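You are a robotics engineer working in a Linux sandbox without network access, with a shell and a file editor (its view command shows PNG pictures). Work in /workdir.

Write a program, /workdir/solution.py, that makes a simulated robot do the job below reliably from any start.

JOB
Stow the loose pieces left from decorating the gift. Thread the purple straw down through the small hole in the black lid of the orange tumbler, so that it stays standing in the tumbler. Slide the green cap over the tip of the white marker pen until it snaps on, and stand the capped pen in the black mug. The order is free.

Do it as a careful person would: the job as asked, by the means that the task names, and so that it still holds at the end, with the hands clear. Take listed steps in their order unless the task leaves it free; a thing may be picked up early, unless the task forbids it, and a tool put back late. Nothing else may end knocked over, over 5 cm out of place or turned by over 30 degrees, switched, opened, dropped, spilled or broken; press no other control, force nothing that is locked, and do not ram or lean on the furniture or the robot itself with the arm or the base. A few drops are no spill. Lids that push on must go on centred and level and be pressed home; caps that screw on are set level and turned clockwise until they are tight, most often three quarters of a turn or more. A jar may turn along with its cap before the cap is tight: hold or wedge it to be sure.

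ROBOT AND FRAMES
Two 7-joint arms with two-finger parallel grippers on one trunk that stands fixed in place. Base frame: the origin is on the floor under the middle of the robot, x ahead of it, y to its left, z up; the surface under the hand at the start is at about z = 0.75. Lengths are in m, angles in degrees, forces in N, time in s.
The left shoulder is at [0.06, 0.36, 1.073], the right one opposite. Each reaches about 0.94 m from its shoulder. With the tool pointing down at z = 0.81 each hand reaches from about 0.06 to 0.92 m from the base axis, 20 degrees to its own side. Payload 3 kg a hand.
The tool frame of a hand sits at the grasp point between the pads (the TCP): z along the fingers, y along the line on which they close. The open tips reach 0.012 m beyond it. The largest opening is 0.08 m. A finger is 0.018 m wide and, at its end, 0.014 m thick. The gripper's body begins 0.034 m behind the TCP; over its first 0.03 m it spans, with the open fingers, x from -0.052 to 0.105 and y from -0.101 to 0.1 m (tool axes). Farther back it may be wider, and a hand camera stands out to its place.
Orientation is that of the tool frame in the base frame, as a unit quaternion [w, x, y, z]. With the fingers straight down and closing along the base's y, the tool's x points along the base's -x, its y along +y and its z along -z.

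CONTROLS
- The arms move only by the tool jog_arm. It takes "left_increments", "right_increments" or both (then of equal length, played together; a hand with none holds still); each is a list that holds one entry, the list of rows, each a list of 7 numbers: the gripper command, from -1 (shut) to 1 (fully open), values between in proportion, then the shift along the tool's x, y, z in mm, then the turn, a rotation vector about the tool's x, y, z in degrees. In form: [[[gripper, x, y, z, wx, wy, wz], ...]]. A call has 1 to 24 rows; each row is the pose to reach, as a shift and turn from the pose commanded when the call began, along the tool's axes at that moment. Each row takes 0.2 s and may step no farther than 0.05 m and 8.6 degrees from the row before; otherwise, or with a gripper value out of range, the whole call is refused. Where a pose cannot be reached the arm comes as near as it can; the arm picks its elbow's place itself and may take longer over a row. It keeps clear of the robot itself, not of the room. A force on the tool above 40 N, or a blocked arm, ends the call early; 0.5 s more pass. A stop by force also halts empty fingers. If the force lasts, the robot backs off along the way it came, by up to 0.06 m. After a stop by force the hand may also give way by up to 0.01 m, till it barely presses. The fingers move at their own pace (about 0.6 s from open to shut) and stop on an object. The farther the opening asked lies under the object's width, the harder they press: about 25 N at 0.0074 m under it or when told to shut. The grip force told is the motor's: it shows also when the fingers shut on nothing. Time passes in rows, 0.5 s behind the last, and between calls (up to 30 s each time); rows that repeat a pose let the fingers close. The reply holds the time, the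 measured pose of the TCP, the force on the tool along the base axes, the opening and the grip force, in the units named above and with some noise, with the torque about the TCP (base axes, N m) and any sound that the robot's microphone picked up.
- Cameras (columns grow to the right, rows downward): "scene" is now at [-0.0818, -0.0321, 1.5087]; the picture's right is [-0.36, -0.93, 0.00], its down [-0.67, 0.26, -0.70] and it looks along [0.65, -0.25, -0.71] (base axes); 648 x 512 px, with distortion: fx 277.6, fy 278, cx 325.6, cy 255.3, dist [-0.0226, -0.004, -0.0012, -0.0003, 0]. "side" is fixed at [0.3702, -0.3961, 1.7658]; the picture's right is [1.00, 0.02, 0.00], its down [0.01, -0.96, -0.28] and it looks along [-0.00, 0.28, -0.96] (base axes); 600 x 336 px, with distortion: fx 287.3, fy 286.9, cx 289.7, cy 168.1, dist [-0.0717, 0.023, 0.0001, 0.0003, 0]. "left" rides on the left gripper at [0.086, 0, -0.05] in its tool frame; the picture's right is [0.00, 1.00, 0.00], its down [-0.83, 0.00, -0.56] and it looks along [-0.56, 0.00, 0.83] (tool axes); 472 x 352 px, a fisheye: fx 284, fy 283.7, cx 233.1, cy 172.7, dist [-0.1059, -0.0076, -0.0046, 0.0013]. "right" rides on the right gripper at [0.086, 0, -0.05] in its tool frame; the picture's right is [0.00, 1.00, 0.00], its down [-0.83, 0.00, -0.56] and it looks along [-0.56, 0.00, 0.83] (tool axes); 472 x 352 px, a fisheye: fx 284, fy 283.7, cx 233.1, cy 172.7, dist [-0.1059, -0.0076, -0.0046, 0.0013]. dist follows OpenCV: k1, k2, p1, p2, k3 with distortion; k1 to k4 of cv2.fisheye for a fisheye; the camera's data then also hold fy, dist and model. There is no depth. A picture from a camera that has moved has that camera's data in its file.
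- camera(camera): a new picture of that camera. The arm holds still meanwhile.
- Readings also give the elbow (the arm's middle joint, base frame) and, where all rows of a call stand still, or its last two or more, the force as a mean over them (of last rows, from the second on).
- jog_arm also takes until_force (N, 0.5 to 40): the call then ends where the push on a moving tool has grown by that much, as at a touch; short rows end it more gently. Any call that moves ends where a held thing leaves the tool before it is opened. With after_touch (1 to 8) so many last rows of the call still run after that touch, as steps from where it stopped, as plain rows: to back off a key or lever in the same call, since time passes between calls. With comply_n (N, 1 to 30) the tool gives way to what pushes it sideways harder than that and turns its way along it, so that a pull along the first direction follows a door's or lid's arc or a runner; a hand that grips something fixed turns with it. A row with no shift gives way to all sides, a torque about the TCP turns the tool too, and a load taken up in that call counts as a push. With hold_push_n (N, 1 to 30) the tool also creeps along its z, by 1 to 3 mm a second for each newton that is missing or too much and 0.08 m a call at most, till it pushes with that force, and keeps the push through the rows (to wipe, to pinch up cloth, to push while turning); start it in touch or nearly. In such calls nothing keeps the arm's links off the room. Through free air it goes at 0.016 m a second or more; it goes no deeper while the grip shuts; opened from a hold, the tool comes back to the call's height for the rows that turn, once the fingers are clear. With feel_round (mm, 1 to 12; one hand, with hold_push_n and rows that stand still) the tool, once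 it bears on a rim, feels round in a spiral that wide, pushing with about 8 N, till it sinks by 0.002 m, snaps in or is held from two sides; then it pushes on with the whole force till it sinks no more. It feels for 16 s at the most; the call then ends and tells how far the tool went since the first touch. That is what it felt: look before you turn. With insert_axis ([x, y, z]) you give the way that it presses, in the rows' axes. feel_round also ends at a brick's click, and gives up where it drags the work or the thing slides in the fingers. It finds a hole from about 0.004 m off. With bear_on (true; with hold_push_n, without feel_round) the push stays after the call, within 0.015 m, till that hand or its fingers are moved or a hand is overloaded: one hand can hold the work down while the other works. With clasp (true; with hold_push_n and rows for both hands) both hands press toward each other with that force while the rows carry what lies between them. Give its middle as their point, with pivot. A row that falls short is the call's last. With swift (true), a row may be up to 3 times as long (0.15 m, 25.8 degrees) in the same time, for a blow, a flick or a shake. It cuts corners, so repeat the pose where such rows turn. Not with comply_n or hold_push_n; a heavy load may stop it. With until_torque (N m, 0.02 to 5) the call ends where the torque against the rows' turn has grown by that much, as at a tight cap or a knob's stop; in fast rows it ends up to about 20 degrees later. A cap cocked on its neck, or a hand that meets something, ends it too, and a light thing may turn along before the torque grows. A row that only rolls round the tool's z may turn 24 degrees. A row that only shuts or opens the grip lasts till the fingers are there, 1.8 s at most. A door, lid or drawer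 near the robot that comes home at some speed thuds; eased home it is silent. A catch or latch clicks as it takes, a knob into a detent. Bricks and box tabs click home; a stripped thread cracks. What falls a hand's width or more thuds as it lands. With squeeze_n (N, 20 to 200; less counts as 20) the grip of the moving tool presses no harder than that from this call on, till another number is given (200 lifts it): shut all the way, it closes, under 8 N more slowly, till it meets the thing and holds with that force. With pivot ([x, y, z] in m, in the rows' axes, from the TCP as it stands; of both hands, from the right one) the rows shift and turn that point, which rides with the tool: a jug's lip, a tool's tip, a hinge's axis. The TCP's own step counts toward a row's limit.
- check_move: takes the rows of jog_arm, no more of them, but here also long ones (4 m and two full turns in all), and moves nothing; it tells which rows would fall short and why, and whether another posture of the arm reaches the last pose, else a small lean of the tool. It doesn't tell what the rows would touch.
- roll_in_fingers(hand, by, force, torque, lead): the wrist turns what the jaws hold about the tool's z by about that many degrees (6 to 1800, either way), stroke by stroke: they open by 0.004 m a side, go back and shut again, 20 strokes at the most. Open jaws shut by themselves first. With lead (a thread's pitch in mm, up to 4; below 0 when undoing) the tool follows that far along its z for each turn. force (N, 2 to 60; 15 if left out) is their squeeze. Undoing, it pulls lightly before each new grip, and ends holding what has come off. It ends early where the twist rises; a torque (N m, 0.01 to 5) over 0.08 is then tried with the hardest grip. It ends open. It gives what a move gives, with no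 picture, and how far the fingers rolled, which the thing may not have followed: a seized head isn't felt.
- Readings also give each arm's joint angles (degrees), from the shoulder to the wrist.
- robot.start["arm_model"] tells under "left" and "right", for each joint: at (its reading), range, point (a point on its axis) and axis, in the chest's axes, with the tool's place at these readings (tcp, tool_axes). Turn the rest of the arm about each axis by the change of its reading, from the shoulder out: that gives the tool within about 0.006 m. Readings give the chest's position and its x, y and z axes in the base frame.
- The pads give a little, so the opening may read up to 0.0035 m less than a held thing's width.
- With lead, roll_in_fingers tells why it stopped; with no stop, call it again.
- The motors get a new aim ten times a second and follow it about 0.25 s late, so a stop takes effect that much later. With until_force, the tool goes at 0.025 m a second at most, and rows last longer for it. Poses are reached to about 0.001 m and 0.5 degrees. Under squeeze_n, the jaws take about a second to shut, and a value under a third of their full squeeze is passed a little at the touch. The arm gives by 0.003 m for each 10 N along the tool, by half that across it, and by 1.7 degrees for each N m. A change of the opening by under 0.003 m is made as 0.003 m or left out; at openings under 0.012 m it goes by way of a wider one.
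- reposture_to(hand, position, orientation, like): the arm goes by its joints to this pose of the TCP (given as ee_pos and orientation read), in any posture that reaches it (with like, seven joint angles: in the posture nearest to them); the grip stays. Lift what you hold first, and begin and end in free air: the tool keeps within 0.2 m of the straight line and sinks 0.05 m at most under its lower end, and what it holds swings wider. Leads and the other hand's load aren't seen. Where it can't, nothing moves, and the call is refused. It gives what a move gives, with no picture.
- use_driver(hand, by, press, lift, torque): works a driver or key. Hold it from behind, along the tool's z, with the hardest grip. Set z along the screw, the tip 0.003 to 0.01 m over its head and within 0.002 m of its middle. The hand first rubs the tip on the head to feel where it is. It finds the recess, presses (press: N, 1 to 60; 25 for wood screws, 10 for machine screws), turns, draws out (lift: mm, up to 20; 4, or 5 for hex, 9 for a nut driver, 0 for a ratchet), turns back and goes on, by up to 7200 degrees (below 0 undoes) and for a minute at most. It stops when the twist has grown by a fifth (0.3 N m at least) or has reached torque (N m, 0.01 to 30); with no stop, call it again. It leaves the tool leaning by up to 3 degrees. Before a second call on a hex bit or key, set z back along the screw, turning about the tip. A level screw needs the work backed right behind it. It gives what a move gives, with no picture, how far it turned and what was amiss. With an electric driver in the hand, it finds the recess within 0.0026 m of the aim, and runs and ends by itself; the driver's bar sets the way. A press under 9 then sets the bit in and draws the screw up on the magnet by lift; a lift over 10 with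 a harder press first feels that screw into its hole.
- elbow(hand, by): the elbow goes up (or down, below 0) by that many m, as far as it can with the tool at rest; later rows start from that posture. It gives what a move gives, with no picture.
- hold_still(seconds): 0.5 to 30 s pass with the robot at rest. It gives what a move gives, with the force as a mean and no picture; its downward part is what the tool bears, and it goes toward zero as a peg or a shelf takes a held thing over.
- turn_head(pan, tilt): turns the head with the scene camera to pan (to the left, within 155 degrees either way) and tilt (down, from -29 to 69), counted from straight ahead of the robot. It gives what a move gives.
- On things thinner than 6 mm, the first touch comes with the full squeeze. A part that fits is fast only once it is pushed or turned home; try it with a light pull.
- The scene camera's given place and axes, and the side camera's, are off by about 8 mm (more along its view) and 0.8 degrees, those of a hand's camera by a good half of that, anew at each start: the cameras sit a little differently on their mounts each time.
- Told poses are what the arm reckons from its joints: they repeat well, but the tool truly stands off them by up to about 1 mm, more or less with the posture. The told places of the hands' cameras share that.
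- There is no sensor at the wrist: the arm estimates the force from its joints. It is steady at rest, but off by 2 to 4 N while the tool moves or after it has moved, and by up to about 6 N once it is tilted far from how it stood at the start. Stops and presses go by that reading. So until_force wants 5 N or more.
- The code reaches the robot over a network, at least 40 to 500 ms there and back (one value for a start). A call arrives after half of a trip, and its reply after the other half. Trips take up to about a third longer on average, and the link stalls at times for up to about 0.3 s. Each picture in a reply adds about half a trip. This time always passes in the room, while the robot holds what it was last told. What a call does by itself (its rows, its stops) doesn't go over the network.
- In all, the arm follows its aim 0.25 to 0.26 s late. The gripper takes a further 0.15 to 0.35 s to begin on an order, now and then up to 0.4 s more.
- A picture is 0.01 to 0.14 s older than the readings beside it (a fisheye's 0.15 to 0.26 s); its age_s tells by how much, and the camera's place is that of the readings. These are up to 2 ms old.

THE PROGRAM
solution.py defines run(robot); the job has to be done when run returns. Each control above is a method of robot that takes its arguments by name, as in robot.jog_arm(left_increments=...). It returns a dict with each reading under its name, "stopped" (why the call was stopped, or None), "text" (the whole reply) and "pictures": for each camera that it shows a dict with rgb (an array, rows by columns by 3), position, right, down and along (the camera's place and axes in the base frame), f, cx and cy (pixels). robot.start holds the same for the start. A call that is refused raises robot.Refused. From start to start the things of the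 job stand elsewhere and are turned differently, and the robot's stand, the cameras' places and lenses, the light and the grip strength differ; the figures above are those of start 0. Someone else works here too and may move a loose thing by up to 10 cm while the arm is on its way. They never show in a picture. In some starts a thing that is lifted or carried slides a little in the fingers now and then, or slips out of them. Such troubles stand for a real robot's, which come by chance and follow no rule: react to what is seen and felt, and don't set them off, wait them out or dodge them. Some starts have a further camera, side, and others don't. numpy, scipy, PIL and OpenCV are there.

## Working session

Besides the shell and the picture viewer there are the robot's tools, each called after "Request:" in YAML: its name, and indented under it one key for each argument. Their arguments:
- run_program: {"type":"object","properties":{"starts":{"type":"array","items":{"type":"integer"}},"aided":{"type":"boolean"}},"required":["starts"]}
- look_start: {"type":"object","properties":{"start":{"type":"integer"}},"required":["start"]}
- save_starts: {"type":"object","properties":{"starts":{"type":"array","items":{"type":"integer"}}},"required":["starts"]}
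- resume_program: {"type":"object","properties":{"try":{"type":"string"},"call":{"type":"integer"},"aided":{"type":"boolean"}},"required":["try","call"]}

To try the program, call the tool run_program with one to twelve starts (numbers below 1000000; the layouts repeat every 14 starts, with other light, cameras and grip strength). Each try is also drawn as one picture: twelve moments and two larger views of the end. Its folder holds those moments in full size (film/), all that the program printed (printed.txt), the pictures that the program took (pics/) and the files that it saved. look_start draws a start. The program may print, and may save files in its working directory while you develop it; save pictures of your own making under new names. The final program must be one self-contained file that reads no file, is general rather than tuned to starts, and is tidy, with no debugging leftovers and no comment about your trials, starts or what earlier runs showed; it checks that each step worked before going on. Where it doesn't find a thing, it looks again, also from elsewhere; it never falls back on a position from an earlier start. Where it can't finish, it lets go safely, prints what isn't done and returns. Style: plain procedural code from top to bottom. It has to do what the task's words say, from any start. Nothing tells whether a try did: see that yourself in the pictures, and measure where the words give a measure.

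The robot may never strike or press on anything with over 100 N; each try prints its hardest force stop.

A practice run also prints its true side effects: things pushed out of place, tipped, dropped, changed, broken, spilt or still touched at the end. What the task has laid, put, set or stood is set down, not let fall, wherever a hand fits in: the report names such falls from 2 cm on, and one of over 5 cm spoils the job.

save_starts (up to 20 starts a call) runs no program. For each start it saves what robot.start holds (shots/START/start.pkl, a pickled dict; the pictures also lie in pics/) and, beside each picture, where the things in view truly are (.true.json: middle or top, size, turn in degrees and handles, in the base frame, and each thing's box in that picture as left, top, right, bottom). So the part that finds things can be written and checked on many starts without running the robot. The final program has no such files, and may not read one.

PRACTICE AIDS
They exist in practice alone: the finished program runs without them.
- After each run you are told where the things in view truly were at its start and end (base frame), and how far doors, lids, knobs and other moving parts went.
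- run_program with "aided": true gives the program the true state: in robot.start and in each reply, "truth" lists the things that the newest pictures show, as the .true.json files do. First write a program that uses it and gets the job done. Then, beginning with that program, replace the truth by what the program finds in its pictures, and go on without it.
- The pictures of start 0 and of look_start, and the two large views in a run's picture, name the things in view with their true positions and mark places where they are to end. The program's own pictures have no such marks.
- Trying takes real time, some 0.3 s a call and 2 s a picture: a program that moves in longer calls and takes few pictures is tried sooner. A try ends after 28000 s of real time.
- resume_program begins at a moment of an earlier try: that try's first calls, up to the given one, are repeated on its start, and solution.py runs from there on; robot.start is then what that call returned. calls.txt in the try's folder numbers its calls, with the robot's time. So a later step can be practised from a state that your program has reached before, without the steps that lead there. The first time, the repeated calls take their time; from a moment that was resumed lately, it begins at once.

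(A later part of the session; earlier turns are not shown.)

```bash
cd /workdir && cat src/60_grasp.py
```

```text
# ------------------------------------------------- picking up and laying down

def length_of(thing):
    return SHAPES[thing["name"]][-1][1]


def reversed_rod(thing):
    return {**thing, "origin": point_on(thing, length_of(thing)), "axis": -thing["axis"]}


def placed(thing, position, frame):
    """A thing that is given in a tool's axes, in the base frame."""
    return {**thing, "origin": position + frame @ thing["origin"], "axis": frame @ thing["axis"]}


def between_pads(hand, thing):
    """The thing with the play that the hand's flat pads leave it."""
    position, frame = tool_pose(hand)
    return {**thing, "play": (position, frame, [0.005, 0.001, 0.005, 0.015, 0.06, 0.015]),
            "gripped": (position - thing["origin"]) @ thing["axis"]}


def in_hand(hand):
    return between_pads(hand, placed(state["held"][hand], *tool_pose(hand)))


def note_held(hand, thing):
    position, frame = tool_pose(hand)
    state["held"][hand] = {"name": thing["name"], "origin": frame.T @ (thing["origin"] - position), "axis": frame.T @ thing["axis"]}


def note_gripped(hand, thing):
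    """Notes a thing that the jaws have just shut on, and so drawn into their middle plane."""
    note_held(hand, thing)
    held = state["held"][hand]
    if abs(held["axis"][1]) < 0.9:
        distance = -held["origin"] @ held["axis"]
        axis = unit(held["axis"] * [1, 0, 1])
        held.update(origin=point_on(held, distance) * [1, 0, 1] - distance * axis, axis=axis)


def well_held(hand):
    """Whether the job can go on from the way that the thing sits in this hand."""
    held = state["held"][hand]
    if hand == "left":
        return held["name"] in ("cap", "capped pen") and held["axis"][2] > 0.93
    return held["axis"][0] > 0.93 and abs(held["origin"] @ held["axis"] + GRIP[held["name"]]) < GRIP_PLAY[held["name"]]


def obstruction(points, thing=None):
    """For each group of points, a cost for those that no recent picture shows with only cloth or the thing behind them."""
    doubtful = points[..., 0] > state["edge"] + 0.04
    for shot in state["views"]:
        clear = shot["clear"].copy()
        if thing:
            line = project(shot, point_on(thing, np.linspace(0, length_of(thing), 12)[:, None]))
            width = 2 * (SHAPES[thing["name"]][0][2] + 0.006) / pixel_size(shot, middle_of(thing))[0]
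            cv2.polylines(clear, [np.int32(line[line[:, 0] > -100])], False, 1.0, int(width) + 1)
        doubtful[doubtful] = sample(clear, project(shot, points[doubtful])) < 0.5
    return 3 * np.sqrt(doubtful.sum(axis=-1))


def gripper_points(position, frame):
    """Points in the lower part of a gripper and its camera, with a little room to spare."""
    levels = (-0.031, -0.045, -0.06, -0.09)
    body = [(x, y, z) for x in np.linspace(-0.036, 0.036, 9) for y in np.linspace(-0.11, 0.11, 23) for z in levels]
    profile = [(x, z) for x in (-0.055, -0.045) for z in levels]
    profile += [(x, z - 0.4 * (0.11 - x)) for x in np.linspace(0.06, 0.12, 7) for z in (-0.04, -0.055, -0.08)]
    fittings = [(x, y, z) for x, z in profile for y in np.linspace(-0.028, 0.028, 7)]
    fingers = [(x, side * y, 0.003) for x in (-0.01, 0, 0.01) for y in (0.018, 0.026, 0.033) for side in (1, -1)]
    return position + np.array(body + fittings + fingers) @ frame.T


def strain(hand, position, frame):
    """0 for a pose that suits the arm, more toward the ends of its reach and of the last joint's turn."""
    arm = position - 0.21 * frame[:, 2] - SHOULDER[hand]
    reach = np.hypot(arm[0], arm[1])
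    joint = SIDE[hand] * (wrist_yaw(hand, position, frame)[1] - 180 - bearing(arm))
    overturn = max(joint - 119, -209 - joint)
    return (30 * (ramp(reach, 0.315, 0.295) + ramp(reach, 0.76, 0.8) + ramp(overturn, 37, 47))
            + ramp(reach, 0.37, 0.31) + 2 * ramp(reach, 0.7, 0.78) + ramp(overturn, -20, 30))


def crowding(hand, position, frame, body):
    """A cost for a pose in which hand or wrist meets the mug or the tumbler, or has met something before."""
    cost = sum(10 for there, axes in state["blocked"]
               if np.linalg.norm(position - there) < 0.02 and np.abs(np.sum(frame * axes, axis=0)).min() > 0.975)
    for name, radius in (("mug", 0.039), ("lid", 0.049)):
        if name in state["seen"]:
            offsets = body - state["seen"][name]
            depth = np.minimum(radius - np.linalg.norm(offsets[:, :2], axis=1), -offsets[:, 2])
            cost += 30 * ramp(depth.max(), 0.0, 0.01)
    flange = position - 0.21 * frame[:, 2]
    if "lid" in state["seen"] and flange[2] < LID_TOP + 0.06:
        wrist = flange + 0.088 * unit(across(SHOULDER[hand] - flange, frame[:, 2]))
        gaps = np.linalg.norm((np.array([(position + flange) / 2, flange, wrist]) - state["seen"]["lid"])[:, :2], axis=1)
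        cost += 40 * ramp(np.min(gaps - [0.1, 0.1, 0.14]), 0.01, -0.02)
    return cost


def effort(poses, thing=None):
    """For each (hand, position, frame): 0 if it is easy, more where the arm strains or something is in the way."""
    bodies = np.array([gripper_points(*pose[1:]) for pose in poses])
    return obstruction(bodies, thing) + [strain(*pose) + crowding(*pose, body) for pose, body in zip(poses, bodies)]


def skimming(point, frame):
    """The TCP's position over this point at which the fingertips just clear the table."""
    return point * [1, 1, 0] + (TABLE + 0.0011 + np.abs(frame[2]) @ [0.009, 0, 0.012]) * UP


def working_grasps(thing):
    """The grasps that the job can go on from, each as (cost, hand, position, frame, thing)."""
    name = thing["name"]
    if thing["axis"][2] < -0.9:
        return [(abs(yaw - 180) / 90, "left", point_on(thing, CAP_GRIP), down_frame(yaw), thing) for yaw in range(0, 360, 15)]
    if name == "straw":
        options = [(0, way, 0, down_frame(bearing(way["axis"]), -7)) for way in (thing, reversed_rod(thing))]
    else:
        options = [((askew / 13) ** 2 + 100 * shift, thing, shift, down_frame(bearing(thing["axis"]) + askew))
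                   for askew in range(-24, 25, 8) for shift in ((0, 0.008) if name == "pen" else (0,))]
    return [(cost, "right", skimming(point_on(way, GRIP[name] + shift), frame), frame, way) for cost, way, shift, frame in options]


def passing_grasps(thing):
    """Grasps that only serve to carry the thing to a better place. Some lean, to get in beside what stands near."""
    if thing["axis"][2] < -0.9:
        return [(DETOUR + pitch / 10, hand, point_on(thing, CAP_GRIP), down_frame(yaw, pitch), thing)
                for hand in HANDS for yaw in range(0, 360, 20) for pitch in (0, LEAN)]
    end, yaw = PEN_SHOULDER if thing["name"] == "pen" else length_of(thing), bearing(thing["axis"])
    options = [((turn / 13) ** 2 + pitch / 10 + 20 * abs(distance - end / 2), point_on(thing, distance), yaw + way + turn, pitch)
               for distance in np.linspace(0.01, end - 0.01, 7) for way in (0, 180) for turn in (-32, -16, 0, 16, 32)
               for pitch in ((0,) if thing["name"] == "straw" else (0, LEAN))]
    if thing["name"] == "cap":
        options += [(5, middle_of(thing) - 0.007 * heading(yaw + way), yaw + way, LEAN) for way in (90, 270)]
    return [(DETOUR + cost, hand, skimming(point, down_frame(*angles)), down_frame(*angles), thing)
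            for hand in HANDS for cost, point, *angles in options]


def come_down(robot, hand, position):
    """Comes down slowly till it is there or touches something. Returns how far above the position it ended."""
    glide(robot, hand, position, step=0.005, until_force=7)
    return tool_pose(hand)[0][2] - position[2]


def first_in_reach(robot, poses, costs):
    """The index of the cheapest (hand, position, frame) that its arm can get to, with the other hand out of the way."""
    for index in np.argsort(costs)[:25]:
        hand, position, frame = poses[index]
        if costs[index] < 40:
            park(robot, OTHER[hand], position[1])
            if in_reach(robot, hand, position, frame):
                return index
    raise RuntimeError("there is no room for the hand")


def mouth_sorted(shot, cap):
    """A lying cap with its axis toward its mouth, which shows as a dark hole in the end that has it."""
    near = cap if (shot["place"] - middle_of(cap)) @ cap["axis"] > 0 else reversed_rod(cap)
    line = point_on(near, CAP_LENGTH) + np.array([[-0.007], [-0.002], [0.002], [0.007]]) * np.cross(UP, near["axis"])
    green = sample(shot["rgb"][..., 1], project(shot, line))
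    dprint("mouth", green)
    return {**(near if green[1:3].mean() < 0.8 * green[::3].min() else reversed_rod(near)), "sorted": True}


def pick_up(robot, thing):
    """Takes the thing by the easiest grasp. Returns the hand and whether the job can go on from that grasp."""
    working = working_grasps(thing)
    grasps = working + passing_grasps(thing)
    poses = [grasp[1:4] for grasp in grasps]
    costs = effort(poses, thing) + [cost + 100 * holding(hand) for cost, hand, *_ in grasps]
    choice = first_in_reach(robot, poses, costs)
    _, hand, position, frame, thing = grasps[choice]
    dprint("grasp", thing["name"], hand, choice, len(working), position, bearing(frame[:, 0]), costs[choice], np.round(costs[:len(working)], 1))

    by_ends = abs(thing["axis"] @ frame[:, 1]) > 0.9
    width = length_of(thing) if by_ends else 2 * SHAPES[thing["name"]][0][2]
    opening = max(width + 0.015, 0.036)
    state["grip"][hand] = opening / 0.04 - 1
    move(robot, hand, [position[0], position[1], TRAVEL_HEIGHT], frame)
    move(robot, hand, position + 0.085 * UP, step=0.025)
    shot = look_at_table(robot, hand)
    closer, = refine([shot], [on_table(thing)], (24, 12, 6, 3))
    dprint("closer", middle_of(closer) - middle_of(thing), closer["shares"])
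    expect(closer["shares"][0] > 0.45, f"the {thing['name']} has been moved")
    standing = thing["axis"][2] < -0.9
    if thing["name"] == "cap" and not standing and "sorted" not in thing:
        closer = mouth_sorted(shot, closer)
        if closer["axis"] @ thing["axis"] < 0:
            rise(robot, hand)
            return pick_up(robot, closer)
    turn = turn_onto(thing["axis"], closer["axis"])
    turn = turn_matrix(Rotation.from_matrix(turn).as_rotvec() * UP)
    position = (closer["origin"] + turn @ (position - thing["origin"])) * [1, 1, 0] + position[2] * UP
    frame = turn @ frame

    move(robot, hand, position + 0.075 * UP, frame)
    if come_down(robot, hand, position) > 0.003:
        state["blocked"].append((position, frame))
        raise RuntimeError(f"something is in the way to the {thing['name']}")
    set_gap(robot, hand, 0)
    note_gripped(hand, closer)
    if abs(finger_gap(hand) - width + 0.001) > 0.003:
        set_gap(robot, hand, opening)
    expect(holding(hand), f"the fingers missed the {thing['name']}")
    rise(robot, hand)
    return hand, choice < len(working)


def resting_pose(held):
    """The pitch and the height of the TCP at which a held thing lies or stands on the table."""
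    pitch = np.clip((np.degrees(np.arctan2(held["axis"][2], held["axis"][0])) + 32) % 90 - 32, -10, 36)
    pitch = LEAN if abs(held["axis"][1]) > 0.9 else pitch
    frame = down_frame(0, pitch)
    belly = SHAPES[held["name"]][0][2] * np.linalg.norm(across(held["axis"], frame[2]))
    hanging = belly - min(frame[2] @ point_on(held, end) for end in (0, length_of(held)))
    return pitch, max(TABLE + hanging, skimming(UP, frame)[2])


def lay_down(robot, hand):
    """Sets the held thing down on bare cloth, where and how it is easy to take up again."""
    held = state["held"][hand]
    pitch, height = resting_pose(held)
    here, facing = state["aim"][hand]
    poses = [(hand, np.array([state["edge"] + x, y, height]), down_frame(yaw, pitch))
             for x in (0.08, 0.13, 0.18) for y in np.arange(-0.45, 0.46, 0.05) for yaw in range(0, 360, 30)
             if abs(y - np.clip(here[1], -0.3, 0.3)) < 0.3]
    places = np.array([position for _, position, _ in poses])
    laid = [placed(held, *pose[1:]) for pose in poses]
    lines = np.array([point_on(thing, np.linspace(-0.04, length_of(held) + 0.04, 20)[:, None]) for thing in laid])
    lines = lines * [1, 1, 0] + (TABLE + 0.012) * UP
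    costs = effort(poses) + [angle_between(frame[:, 0], facing[:, 0]) / 180 for _, _, frame in poses]
    costs += 5 * np.linalg.norm((places - here)[:, :2], axis=1)
    costs += 8 * ramp(np.linalg.norm((places - state["seen"].get("lid", -UP))[:, :2], axis=1), 0.27, 0.2)
    costs += 30 * ramp(lines[..., 0].min(axis=1) - state["edge"], 0.06, 0.0)
    costs += 2 * obstruction(np.hstack([lines + 0.02 * heading(way) for way in (0, 90, 180, 270)]))
    again = [grasp for thing in laid for grasp in sorted(working_grasps(thing), key=lambda grasp: grasp[0])[:2]]
    costs += (effort([grasp[1:4] for grasp in again]) + [grasp[0] for grasp in again]).reshape(-1, 2).min(axis=1)
    _, position, frame = poses[first_in_reach(robot, poses, costs - costs.min())]
    dprint("lay", held, position, bearing(frame[:, 0]), costs.min())

    rise(robot, hand)
    move(robot, hand, [position[0], position[1], max(TRAVEL_HEIGHT, state["aim"][hand][0][2])], frame)
    move(robot, hand, position + 0.09 * UP, step=0.025)
    if come_down(robot, hand, position) > 0.015 and holding(hand):
        state["blocked"].append((position, frame))
        raise RuntimeError(f"something is in the way of the {held['name']}")
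    state["seen"][held["name"]] = middle_of(in_hand(hand))
    set_gap(robot, hand, max(finger_gap(hand) + 0.015, 0.036))
    park(robot, hand)


def mouth_is_forward(robot):
    """Checks from close by which way round the right hand has the cap."""
    shot = look(robot, "right")
    sight_held(shot, "right")
    note_held("right", mouth_sorted(shot, in_hand("right")))
    return state["held"]["right"]["axis"][0] > 0


def fetch(robot, hand, name):
    """Gets the named thing into a grasp that the job can go on from, by way of a better place if need be."""
    for _ in range(4):
        taker, ready = pick_up(robot, find(robot, hand, name))
        if ready and (name != "cap" or taker == "left" or mouth_is_forward(robot)):
            return
        lay_down(robot, taker)
    raise RuntimeError(f"the {name} can't be gripped as it has to be")


def track(shots, hand):
    """A rough search for the held thing, in case it has slid or swung between the pads."""
    thing = in_hand(hand)
    pivot, frame, _ = thing["play"]
    shape = [(0.0, 0.06, 0.004, "purple")] if thing["name"] == "straw" else SHAPES[thing["name"]]
    grid = np.meshgrid(np.arange(-45.0, 46), [-1.2, 0, 1.2], np.arange(-0.03, 0.031, 0.003), np.arange(-0.008, 0.009, 0.004))
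    swing, skew, slide, shift = (values.reshape(-1, 1) for values in grid)
    sideways = np.cross(frame[:, 1], thing["axis"])
    turns = Rotation.from_rotvec(swing * frame[:, 1] + skew * sideways, degrees=True)
    origins = pivot + turns.apply(thing["origin"] - pivot + slide * thing["axis"] + shift * sideways)
    axes = turns.apply(thing["axis"])
    scores = sum(likeness(shot, shape, origins, axes) for shot in shots)
    best = np.argmax(scores - (np.abs(swing) / 400 + np.abs(skew) / 50 + 3 * np.abs(slide) + 6 * np.abs(shift))[:, 0])
    return between_pads(hand, {**thing, "origin": origins[best], "axis": axes[best]})


def sight_held(shot, hand):
    """How the hand's own camera sees the held thing: where it was, unless another pose fits clearly better."""
    kept, = refine([shot], [in_hand(hand)], (12, 6, 3))
    found, = refine([shot], [track([shot], hand)], (24, 12, 6, 3))
    dprint("sight", hand, kept["shares"], found["shares"], np.linalg.norm(kept["origin"] - found["origin"]))
    thing = found if found["shares"][0] > kept["shares"][0] + 0.05 else kept
    expect(thing["shares"][0] > 0.3, f"the {thing['name']} can't be made out in the fingers")
    note_held(hand, thing)


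def measure_held(robot):
    """Looks with both hands' cameras at how the things sit in the fingers."""
    shots = {hand: look(robot, hand) for hand in HANDS}
    holders = [hand for hand in HANDS if holding(hand)]
    expect(holders, "nothing is left in the fingers")
    for hand in holders:
        sight_held(shots[hand], hand)
    for hand, thing in zip(holders, refine(list(shots.values()), [in_hand(hand) for hand in holders], (16, 8, 4, 3))):
        note_held(hand, thing)
        dprint("held", hand, state["held"][hand], thing["shares"])


def steer(robot, hand, distance, place, direction=None, step=0.004, **options):
    """Brings the point at this distance along the held thing to a place, and the thing's axis to a direction."""
    thing, position = in_hand(hand), tool_pose(hand)[0]
    askew = direction is not None and angle_between(thing["axis"], direction) > 0.7
    turn = turn_onto(thing["axis"], direction) if askew else np.eye(3)
    shift = place - turn @ (point_on(thing, distance) - position) - position
    aim = state["aim"][hand]
    stopped = glide(robot, hand, aim[0] + shift, turn @ aim[1], step, **options)
    expect(holding(hand), f"the {thing['name']} slipped out")
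    return stopped


def line_up(robot, hand, distance, place, direction):
    """Steers till the arm's own readings put the point on the line through place along direction."""
    for _ in range(4):
        if np.linalg.norm(across(point_on(in_hand(hand), distance) - place, direction)) < 0.0004:
            break
        steer(robot, hand, distance, place, until_force=7)
```

```bash
cd /workdir && cat src/70_pen.py src/80_straw.py src/90_run.py
```

```text
# ----------------------------------------------------------------- the pen

def hold_out(robot, way):
    """The right hand holds its thing out toward the left one, slanting upward, beside the tumbler."""
    lid = state["seen"].get("lid", np.array([0.45, 0.0, LID_TOP]))
    place = np.array([np.clip(lid[0] - 0.02, 0.39, 0.47), np.clip(lid[1] + 0.2, 0.1, 0.3), TABLE + (0.2 if way > 0 else 0.23)])
    frame = frame_of([0, 1, -1], way * SLANT)
    park(robot, "left", place[1])
    rise(robot, "right")
    move(robot, "right", place + 0.03 * UP, frame)
    move(robot, "right", place, turn_onto(frame @ state["held"]["right"]["axis"], way * SLANT) @ frame)
    move(robot, "left", place + 0.19 * SLANT, frame_of(-SLANT, [-1, 0, 0]))


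def bring_cap(robot, distance, step=0.004, **options):
    """Puts the cap's mouth on the pen's axis, at this distance from the pen's tail."""
    pen = in_hand("right")
    stopped = steer(robot, "left", CAP_LENGTH, point_on(pen, distance), -pen["axis"], step, **options)
    expect(holding("right"), "the pen slipped out")
    return stopped


def mouth_offset():
    """Where the cap's mouth is: how far along the pen, and how far off its axis."""
    pen = in_hand("right")
    offset = point_on(in_hand("left"), CAP_LENGTH) - pen["origin"]
    return offset @ pen["axis"], np.linalg.norm(across(offset, pen["axis"]))


def room_between_hands():
    """The space left between the left gripper's body and the right one's camera once the cap is home."""
    pen, cap = state["held"]["right"], state["held"]["left"]
    body = PEN_SHOULDER + point_on(cap, CAP_LENGTH) @ cap["axis"] + 0.037
    return body - (np.array([0.105, 0, -0.055]) - pen["origin"]) @ pen["axis"]


def slide_cap_on(robot):
    """Both hands' cameras watch the joint, from two sides, while the cap goes over the nib and the neck."""
    expect(holding("left"), "the cap slipped out")
    hold_out(robot, 1)
    measure_held(robot)
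    dprint("room", room_between_hands())
    expect(well_held("left") and well_held("right"), "a part has slid too far in the fingers")
    bring_cap(robot, PEN_TIP + 0.02, step=0.015)
    bring_cap(robot, PEN_TIP + 0.005, until_force=8)
    measure_held(robot)
    dprint("mouth", mouth_offset())
    bring_cap(robot, PEN_TIP + 0.003, until_force=8)
    for trial in range(9):
        bring_cap(robot, PEN_NECK + 0.003, until_force=8)
        measure_held(robot)
        dprint("mouth", mouth_offset())
        if mouth_offset()[1] < 0.0015:
            pen = in_hand("right")
            aside = 0.0007 * (trial > 2) * turn_matrix(2.4 * trial * pen["axis"]) @ unit(np.cross(UP, pen["axis"]))
            line_up(robot, "left", CAP_LENGTH, point_on(pen, PEN_NECK + 0.002) + aside, pen["axis"])
            steer(robot, "left", CAP_LENGTH, point_on(pen, PEN_SHOULDER) + aside, step=0.002, until_force=8)
            dprint("pushed", mouth_offset())
            if mouth_offset()[0] < PEN_NECK - 0.01:
                state["capped"] = True
                return
    raise RuntimeError("the cap won't go over the pen's neck")


def press_cap_home(robot):
    """Pushes the cap on in short steps till it is heard to snap."""
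    for force in (14, 14, 14, 18, 22, 26, 30):
        if "snap" not in state["heard"]:
            glide(robot, "left", state["aim"]["left"][0] + 0.003 * in_hand("left")["axis"], step=0.001, until_force=force)
            expect(holding("left") and holding("right"), "a part slipped out")
    expect("snap" in state["heard"], "the cap didn't snap on")
    state["snapped"] = True


def leave_pen_to_left_hand(robot):
    state["held"]["left"]["name"] = "capped pen" if state["capped"] else "cap"
    set_gap(robot, "right", 0.04)
    back_off(robot, "right", 0.07)
    park(robot, "right")


def hand_over(robot):
    """The left hand takes the cap, with or without the pen in it, end on from the right hand."""
    state["grip"]["left"] = 0.034 / 0.04 - 1
    hold_out(robot, -1)
    for distance in (-0.06, -0.02):
        measure_held(robot)
        expect(well_held("right"), "the cap has slid too far in the fingers")
        thing = in_hand("right")
        move(robot, "left", point_on(thing, distance), frame_of(thing["axis"], [-1, 0, 0]), step=0.015)
    measure_held(robot)
    thing = in_hand("right")
    move(robot, "left", point_on(thing, -0.015), frame_of(thing["axis"], [-1, 0, 0]))
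    move(robot, "left", point_on(thing, CAP_GRIP), step=0.004, until_force=8)
    set_gap(robot, "left", 0)
    note_gripped("left", thing)
    if finger_gap("left") < 0.014:
        set_gap(robot, "left", 0.034)
    expect(holding("left"), "the left hand missed the cap")
    if state["capped"] and not state["snapped"]:
        press_cap_home(robot)
    leave_pen_to_left_hand(robot)


def take_cap(robot):
    """A standing cap is taken from above; one that lies is picked up by the right hand and passed on."""
    if holding("right") and state["held"]["right"]["name"] == "pen":
        lay_down(robot, "right")
    if not holding("right"):
        fetch(robot, "left", "capped pen" if state["capped"] else "cap")
    if holding("right"):
        hand_over(robot)


def stands_in(shot, name, foot, radius, tilt):
    """How well a shot shows the top of the named thing, with its foot within radius of a place and leaning up to tilt."""
    grid = np.meshgrid(np.linspace(0, radius, 4), np.arange(0.0, 360, 30), np.linspace(0, tilt, 14), np.arange(0.0, 360, 8))
    off, off_way, lean, lean_way = (values.ravel() for values in grid)
    axes = heading(lean_way) * np.sin(np.radians(lean))[:, None] + UP * np.cos(np.radians(lean))[:, None]
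    tops = foot + off[:, None] * heading(off_way) + axes * SHAPES[name][-1][1]
    _, _, width, colour = SHAPES[name][0]
    return likeness(shot, [(0.0, 0.04, width, colour)], tops, -axes).max()


def pen_is_in_mug(robot):
    mug = state["seen"]["mug"]
    scores = []
    for aside in (0.07, -0.07):
        shot = hover(robot, "left", mug + [0, aside, 0], 0.38)
        scores.append(stands_in(shot, "capped pen", mug * [1, 1, 0] + MUG_FLOOR * UP, 0.028, 36))
    dprint("in mug", scores)
    return min(scores) > 0.7


def stand_pen_in_mug(robot):
    """Lowers the pen to the mug's floor, opens, and leaves sideways so that the pen can't come along."""
    if "mug" not in state["seen"]:
        find(robot, "left", "mug")
    for _ in range(5):
        mug = state["seen"]["mug"]
        poses = [("left", mug + 0.038 * UP, down_frame(yaw)) for yaw in (180, 160, 200, 135, 225, 110, 250)]
        frame = poses[np.argmin(effort(poses) + 0.5 * np.arange(len(poses)))][2]
        move(robot, "left", mug + 0.15 * UP, frame, step=0.03)
        shot = look(robot, "left")
        sight_held(shot, "left")
        match = spot(shot, "mug")
        dprint("mug", match.get("origin"), match["rating"], state["held"]["left"])
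        if match["rating"] < 0.35:
            find(robot, "left", "mug")
            continue
        state["seen"]["mug"] = match["origin"]
        if np.linalg.norm(match["origin"] - mug) < 0.015:
            break
    else:
        raise RuntimeError("the mug doesn't stay in view")
    centre = state["seen"]["mug"] * [1, 1, 0]
    steer(robot, "left", CAPPED_LENGTH, centre + (MUG_RIM + 0.015) * UP, -UP)
    touched = steer(robot, "left", CAPPED_LENGTH, centre + (MUG_FLOOR - 0.008) * UP, step=0.005, until_force=7)
    dprint("tail", point_on(in_hand("left"), CAPPED_LENGTH), touched)
    expect(touched and point_on(in_hand("left"), CAPPED_LENGTH)[2] < MUG_FLOOR + 0.012, "the pen didn't reach the mug's floor")
    mug, = refine([look(robot, "left")], [on_table({"name": "mug", "origin": state["seen"]["mug"], "axis": UP})], (12, 6, 3))
    dprint("around", mug["shares"], mug["origin"] - state["seen"]["mug"])
    expect(mug["shares"][0] > 0.25, "the mug is no longer round the pen")
    set_gap(robot, "left", 0.06)
    position, frame = state["aim"]["left"]
    move(robot, "left", position + 0.065 * frame[:, 0], step=0.008)
    rise(robot, "left")


def stow_pen(robot):
    survey(robot, ["lid", "mug"] + (["capped pen"] if state["capped"] else ["cap", "pen"]))
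    if not holding("left"):
        if state["snapped"] and not holding("right") and "mug" in state["seen"] and pen_is_in_mug(robot):
            return
        take_cap(robot)
    if not state["snapped"]:
        if not holding("right"):
            fetch(robot, "right", "pen")
        slide_cap_on(robot)
        press_cap_home(robot)
        leave_pen_to_left_hand(robot)
    stand_pen_in_mug(robot)
    expect(pen_is_in_mug(robot), "the pen isn't in the mug")


# --------------------------------------------------------------- the straw

def view_lid(robot, way):
    """The left hand's camera looks at the lid from this side, from above and well clear of the straw."""
    hole = state["seen"]["lid"]
    glide(robot, "left", *viewing_pose(hole + 0.02 * UP, hole + 0.18 * UP + 0.21 * heading(way)))
    return look(robot, "left")


def straw_is_in_tumbler(robot, ways):
    scores = []
    for way in ways:
        shot = view_lid(robot, way)
        lid = spot(shot, "lid")
        foot = lid["origin"] * [1, 1, 0] + TUMBLER_FLOOR * UP if lid["rating"] > 0.4 else None
        scores.append(0 if foot is None else stands_in(shot, "straw", foot, 0.004, 3))
    dprint("in tumbler", scores)
    return min(scores) > 0.6


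def hold_straw_upright(robot):
    """Carries the straw over the tumbler, hanging from the level right hand. Returns the way that the hand points."""
    hole = state["seen"]["lid"]
    yaw = next((yaw for yaw in (90, 105) if np.linalg.norm((hole - 0.22 * heading(yaw) - SHOULDER["right"])[:2]) > 0.31), 120)
    park(robot, "left")
    move(robot, "right", [max(hole[0], 0.42), hole[1] - 0.28, TABLE + 0.3], down_frame(yaw))
    move(robot, "right", hole - 0.15 * heading(yaw) + 0.25 * UP, down_frame(yaw, 83))
    steer(robot, "right", 0.0, hole + 0.035 * UP, UP, step=0.025)
    return yaw


def measure_straw(shots):
    """Fits the straw and the lid together in both shots. Returns how far the tip is from over the hole."""
    lid = max((spot(shot, "lid") for shot in shots), key=lambda match: match["rating"])
    expect(lid["rating"] > 0.4, "the lid isn't in view")
    straw, lid = refine(shots, [track(shots, "right"), on_table(lid)], (10, 5, 3, 3))
    dprint("straw", straw["origin"], straw["axis"], straw["shares"], "lid", lid["origin"], lid["shares"], lid["rating"])
    state["seen"]["lid"] = lid["origin"]
    expect(straw["shares"].min() > 0.15, "the straw isn't in view")
    note_held("right", straw)
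    return np.linalg.norm((straw["origin"] - lid["origin"])[:2])


def thread_straw(robot, ways):
    """Lines the tip up over the hole from two sides, and goes down once it is seen to have gone in."""
    for _ in range(8):
        ways.reverse()
        off = measure_straw([view_lid(robot, way) for way in ways])
        hole, straw = state["seen"]["lid"], in_hand("right")
        if off > 0.002 or angle_between(straw["axis"], UP) > 1.2 or straw["origin"][2] > hole[2] + 0.015:
            if off > 0.008:
                steer(robot, "right", 0.0, hole + 0.025 * UP, UP, step=0.01)
            steer(robot, "right", 0.0, hole + 0.009 * UP, UP, until_force=7)
            continue
        steer(robot, "right", 0.0, hole + 0.004 * UP, step=0.002, until_force=7)
        line_up(robot, "right", 0.0, hole + 0.004 * UP, UP)
        dprint("tip", in_hand("right")["origin"] - hole)
        blocked = steer(robot, "right", 0.0, hole - 0.014 * UP, step=0.0015, until_force=6)
        if not blocked and straw_passes_hole(robot):
            return
        steer(robot, "right", 0.0, in_hand("right")["origin"] * [1, 1, 0] + (hole[2] + 0.012) * UP)
    raise RuntimeError("the straw won't go into the hole")


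def straw_passes_hole(robot):
    shot = look(robot, "left")
    hole = state["seen"]["lid"]
    straw, lid = refine([shot], [in_hand("right"), on_table({"name": "lid", "origin": hole, "axis": UP})], (12, 6, 3))
    crossing = point_on(straw, (hole[2] - straw["origin"][2]) / straw["axis"][2])
    sideways = unit(np.cross(UP, hole - shot["place"]))
    dprint("passes", (crossing - lid["origin"]) @ sideways, lid["origin"] - hole, straw["shares"], lid["shares"])
    return (straw["shares"][0] > 0.12 and lid["shares"][0] > 0.4 and abs((crossing - lid["origin"]) @ sideways) < 0.003
            and np.linalg.norm(lid["origin"] - hole) < 0.01)


def lower_straw(robot):
    """Down to the tumbler's floor, or as far as the gripper stays clear of the lid; then the hand opens and leaves."""
    hole = state["seen"]["lid"] * [1, 1, 0]
    steer(robot, "right", 0.0, hole + (LID_TOP - 0.08) * UP, step=0.005, until_force=7)
    expect(straw_passes_hole(robot), "the straw is not in the hole")
    lowest = in_hand("right")["origin"][2] - (tool_pose("right")[0][2] - LID_TOP - 0.031)
    steer(robot, "right", 0.0, hole + max(TUMBLER_FLOOR, lowest) * UP, step=0.005, until_force=7)
    dprint("bottom", in_hand("right")["origin"], lowest)
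    expect(in_hand("right")["origin"][2] < TUMBLER_FLOOR + 0.04, "the straw is stuck")
    set_gap(robot, "right", 0.024)
    back_off(robot, "right", 0.07)
    rise(robot, "right", TABLE + 0.3)


def stow_straw(robot):
    ways = [70, 130]
    survey(robot, ["lid", "straw"])
    if not holding("right"):
        find(robot, "left", "lid")
        if state["carried"] and straw_is_in_tumbler(robot, ways):
            return
        fetch(robot, "right", "straw")
    state["carried"] = True
    yaw = hold_straw_upright(robot)
    ways = [yaw - 20, yaw + 40]
    thread_straw(robot, ways)
    lower_straw(robot)
    expect(straw_is_in_tumbler(robot, ways[::-1]), "the straw doesn't stand in the tumbler")


# ----------------------------------------------------------------- the job

def regroup(robot):
    """After a setback: notes what was lost, takes the hands apart, and lifts them straight up."""
    state["reading"] = robot.hold_still(seconds=1)
    for hand in HANDS:
        if state["grip"][hand] == -1 and not holding(hand):
            state["seen"][state["held"][hand]["name"]] = tool_pose(hand)[0]
            set_gap(robot, hand, 0.04)
    together = np.linalg.norm(tool_pose("left")[0] - tool_pose("right")[0]) < 0.2
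    if together and holding("left") and holding("right") and state["snapped"]:
        leave_pen_to_left_hand(robot)
    elif together and not (holding("right") and state["held"]["right"]["name"] == "straw"):
        state["capped"] = state["snapped"] or (state["capped"] and not holding("left"))
        back_off(robot, "left", 0.08)
    if holding("right") and state["held"]["right"]["name"] == "straw" and abs(in_hand("right")["axis"][2]) > 0.8:
        rise(robot, "right", TABLE + 0.45)
    for hand in HANDS:
        rise(robot, hand, TABLE + 0.3)
    for hand in sorted(HANDS, key=lambda which: -SIDE[which] * state["aim"][which][0][1]):
        park(robot, hand)


def attempt(robot, step):
    """Runs a step. Tells whether it went through, and prints why if it didn't."""
    try:
        step(robot)
        return True
    except (RuntimeError, robot.Refused) as trouble:
        print("Setback:", trouble)
        return False


def get_ready(robot):
    for hand in HANDS:
        calibrate(robot, hand)


def empty_hands(robot):
    for hand in HANDS:
        if holding(hand):
            lay_down(robot, hand)


def withdraw(robot):
    for hand in HANDS:
        rise(robot, hand, TABLE + 0.3)
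        park(robot, hand)


def run(robot):
    state.update(reading=robot.start, heard="", views=[], blocked=[], seen={}, held={}, edge=0.25,
                 capped=False, snapped=False, carried=False,
                 grip={hand: 1.0 for hand in HANDS}, mount={hand: np.zeros(6) for hand in HANDS})
    state["aim"] = {hand: tool_pose(hand) for hand in HANDS}
    attempt(robot, get_ready)
    for job, failure in ((stow_pen, "the capped pen is not in the mug"), (stow_straw, "the straw is not in the tumbler")):
        for _ in range(TRIES):
            if attempt(robot, job):
                break
            attempt(robot, regroup)
        else:
            print("Not done:", failure)
            attempt(robot, empty_hands)
    attempt(robot, withdraw)
```

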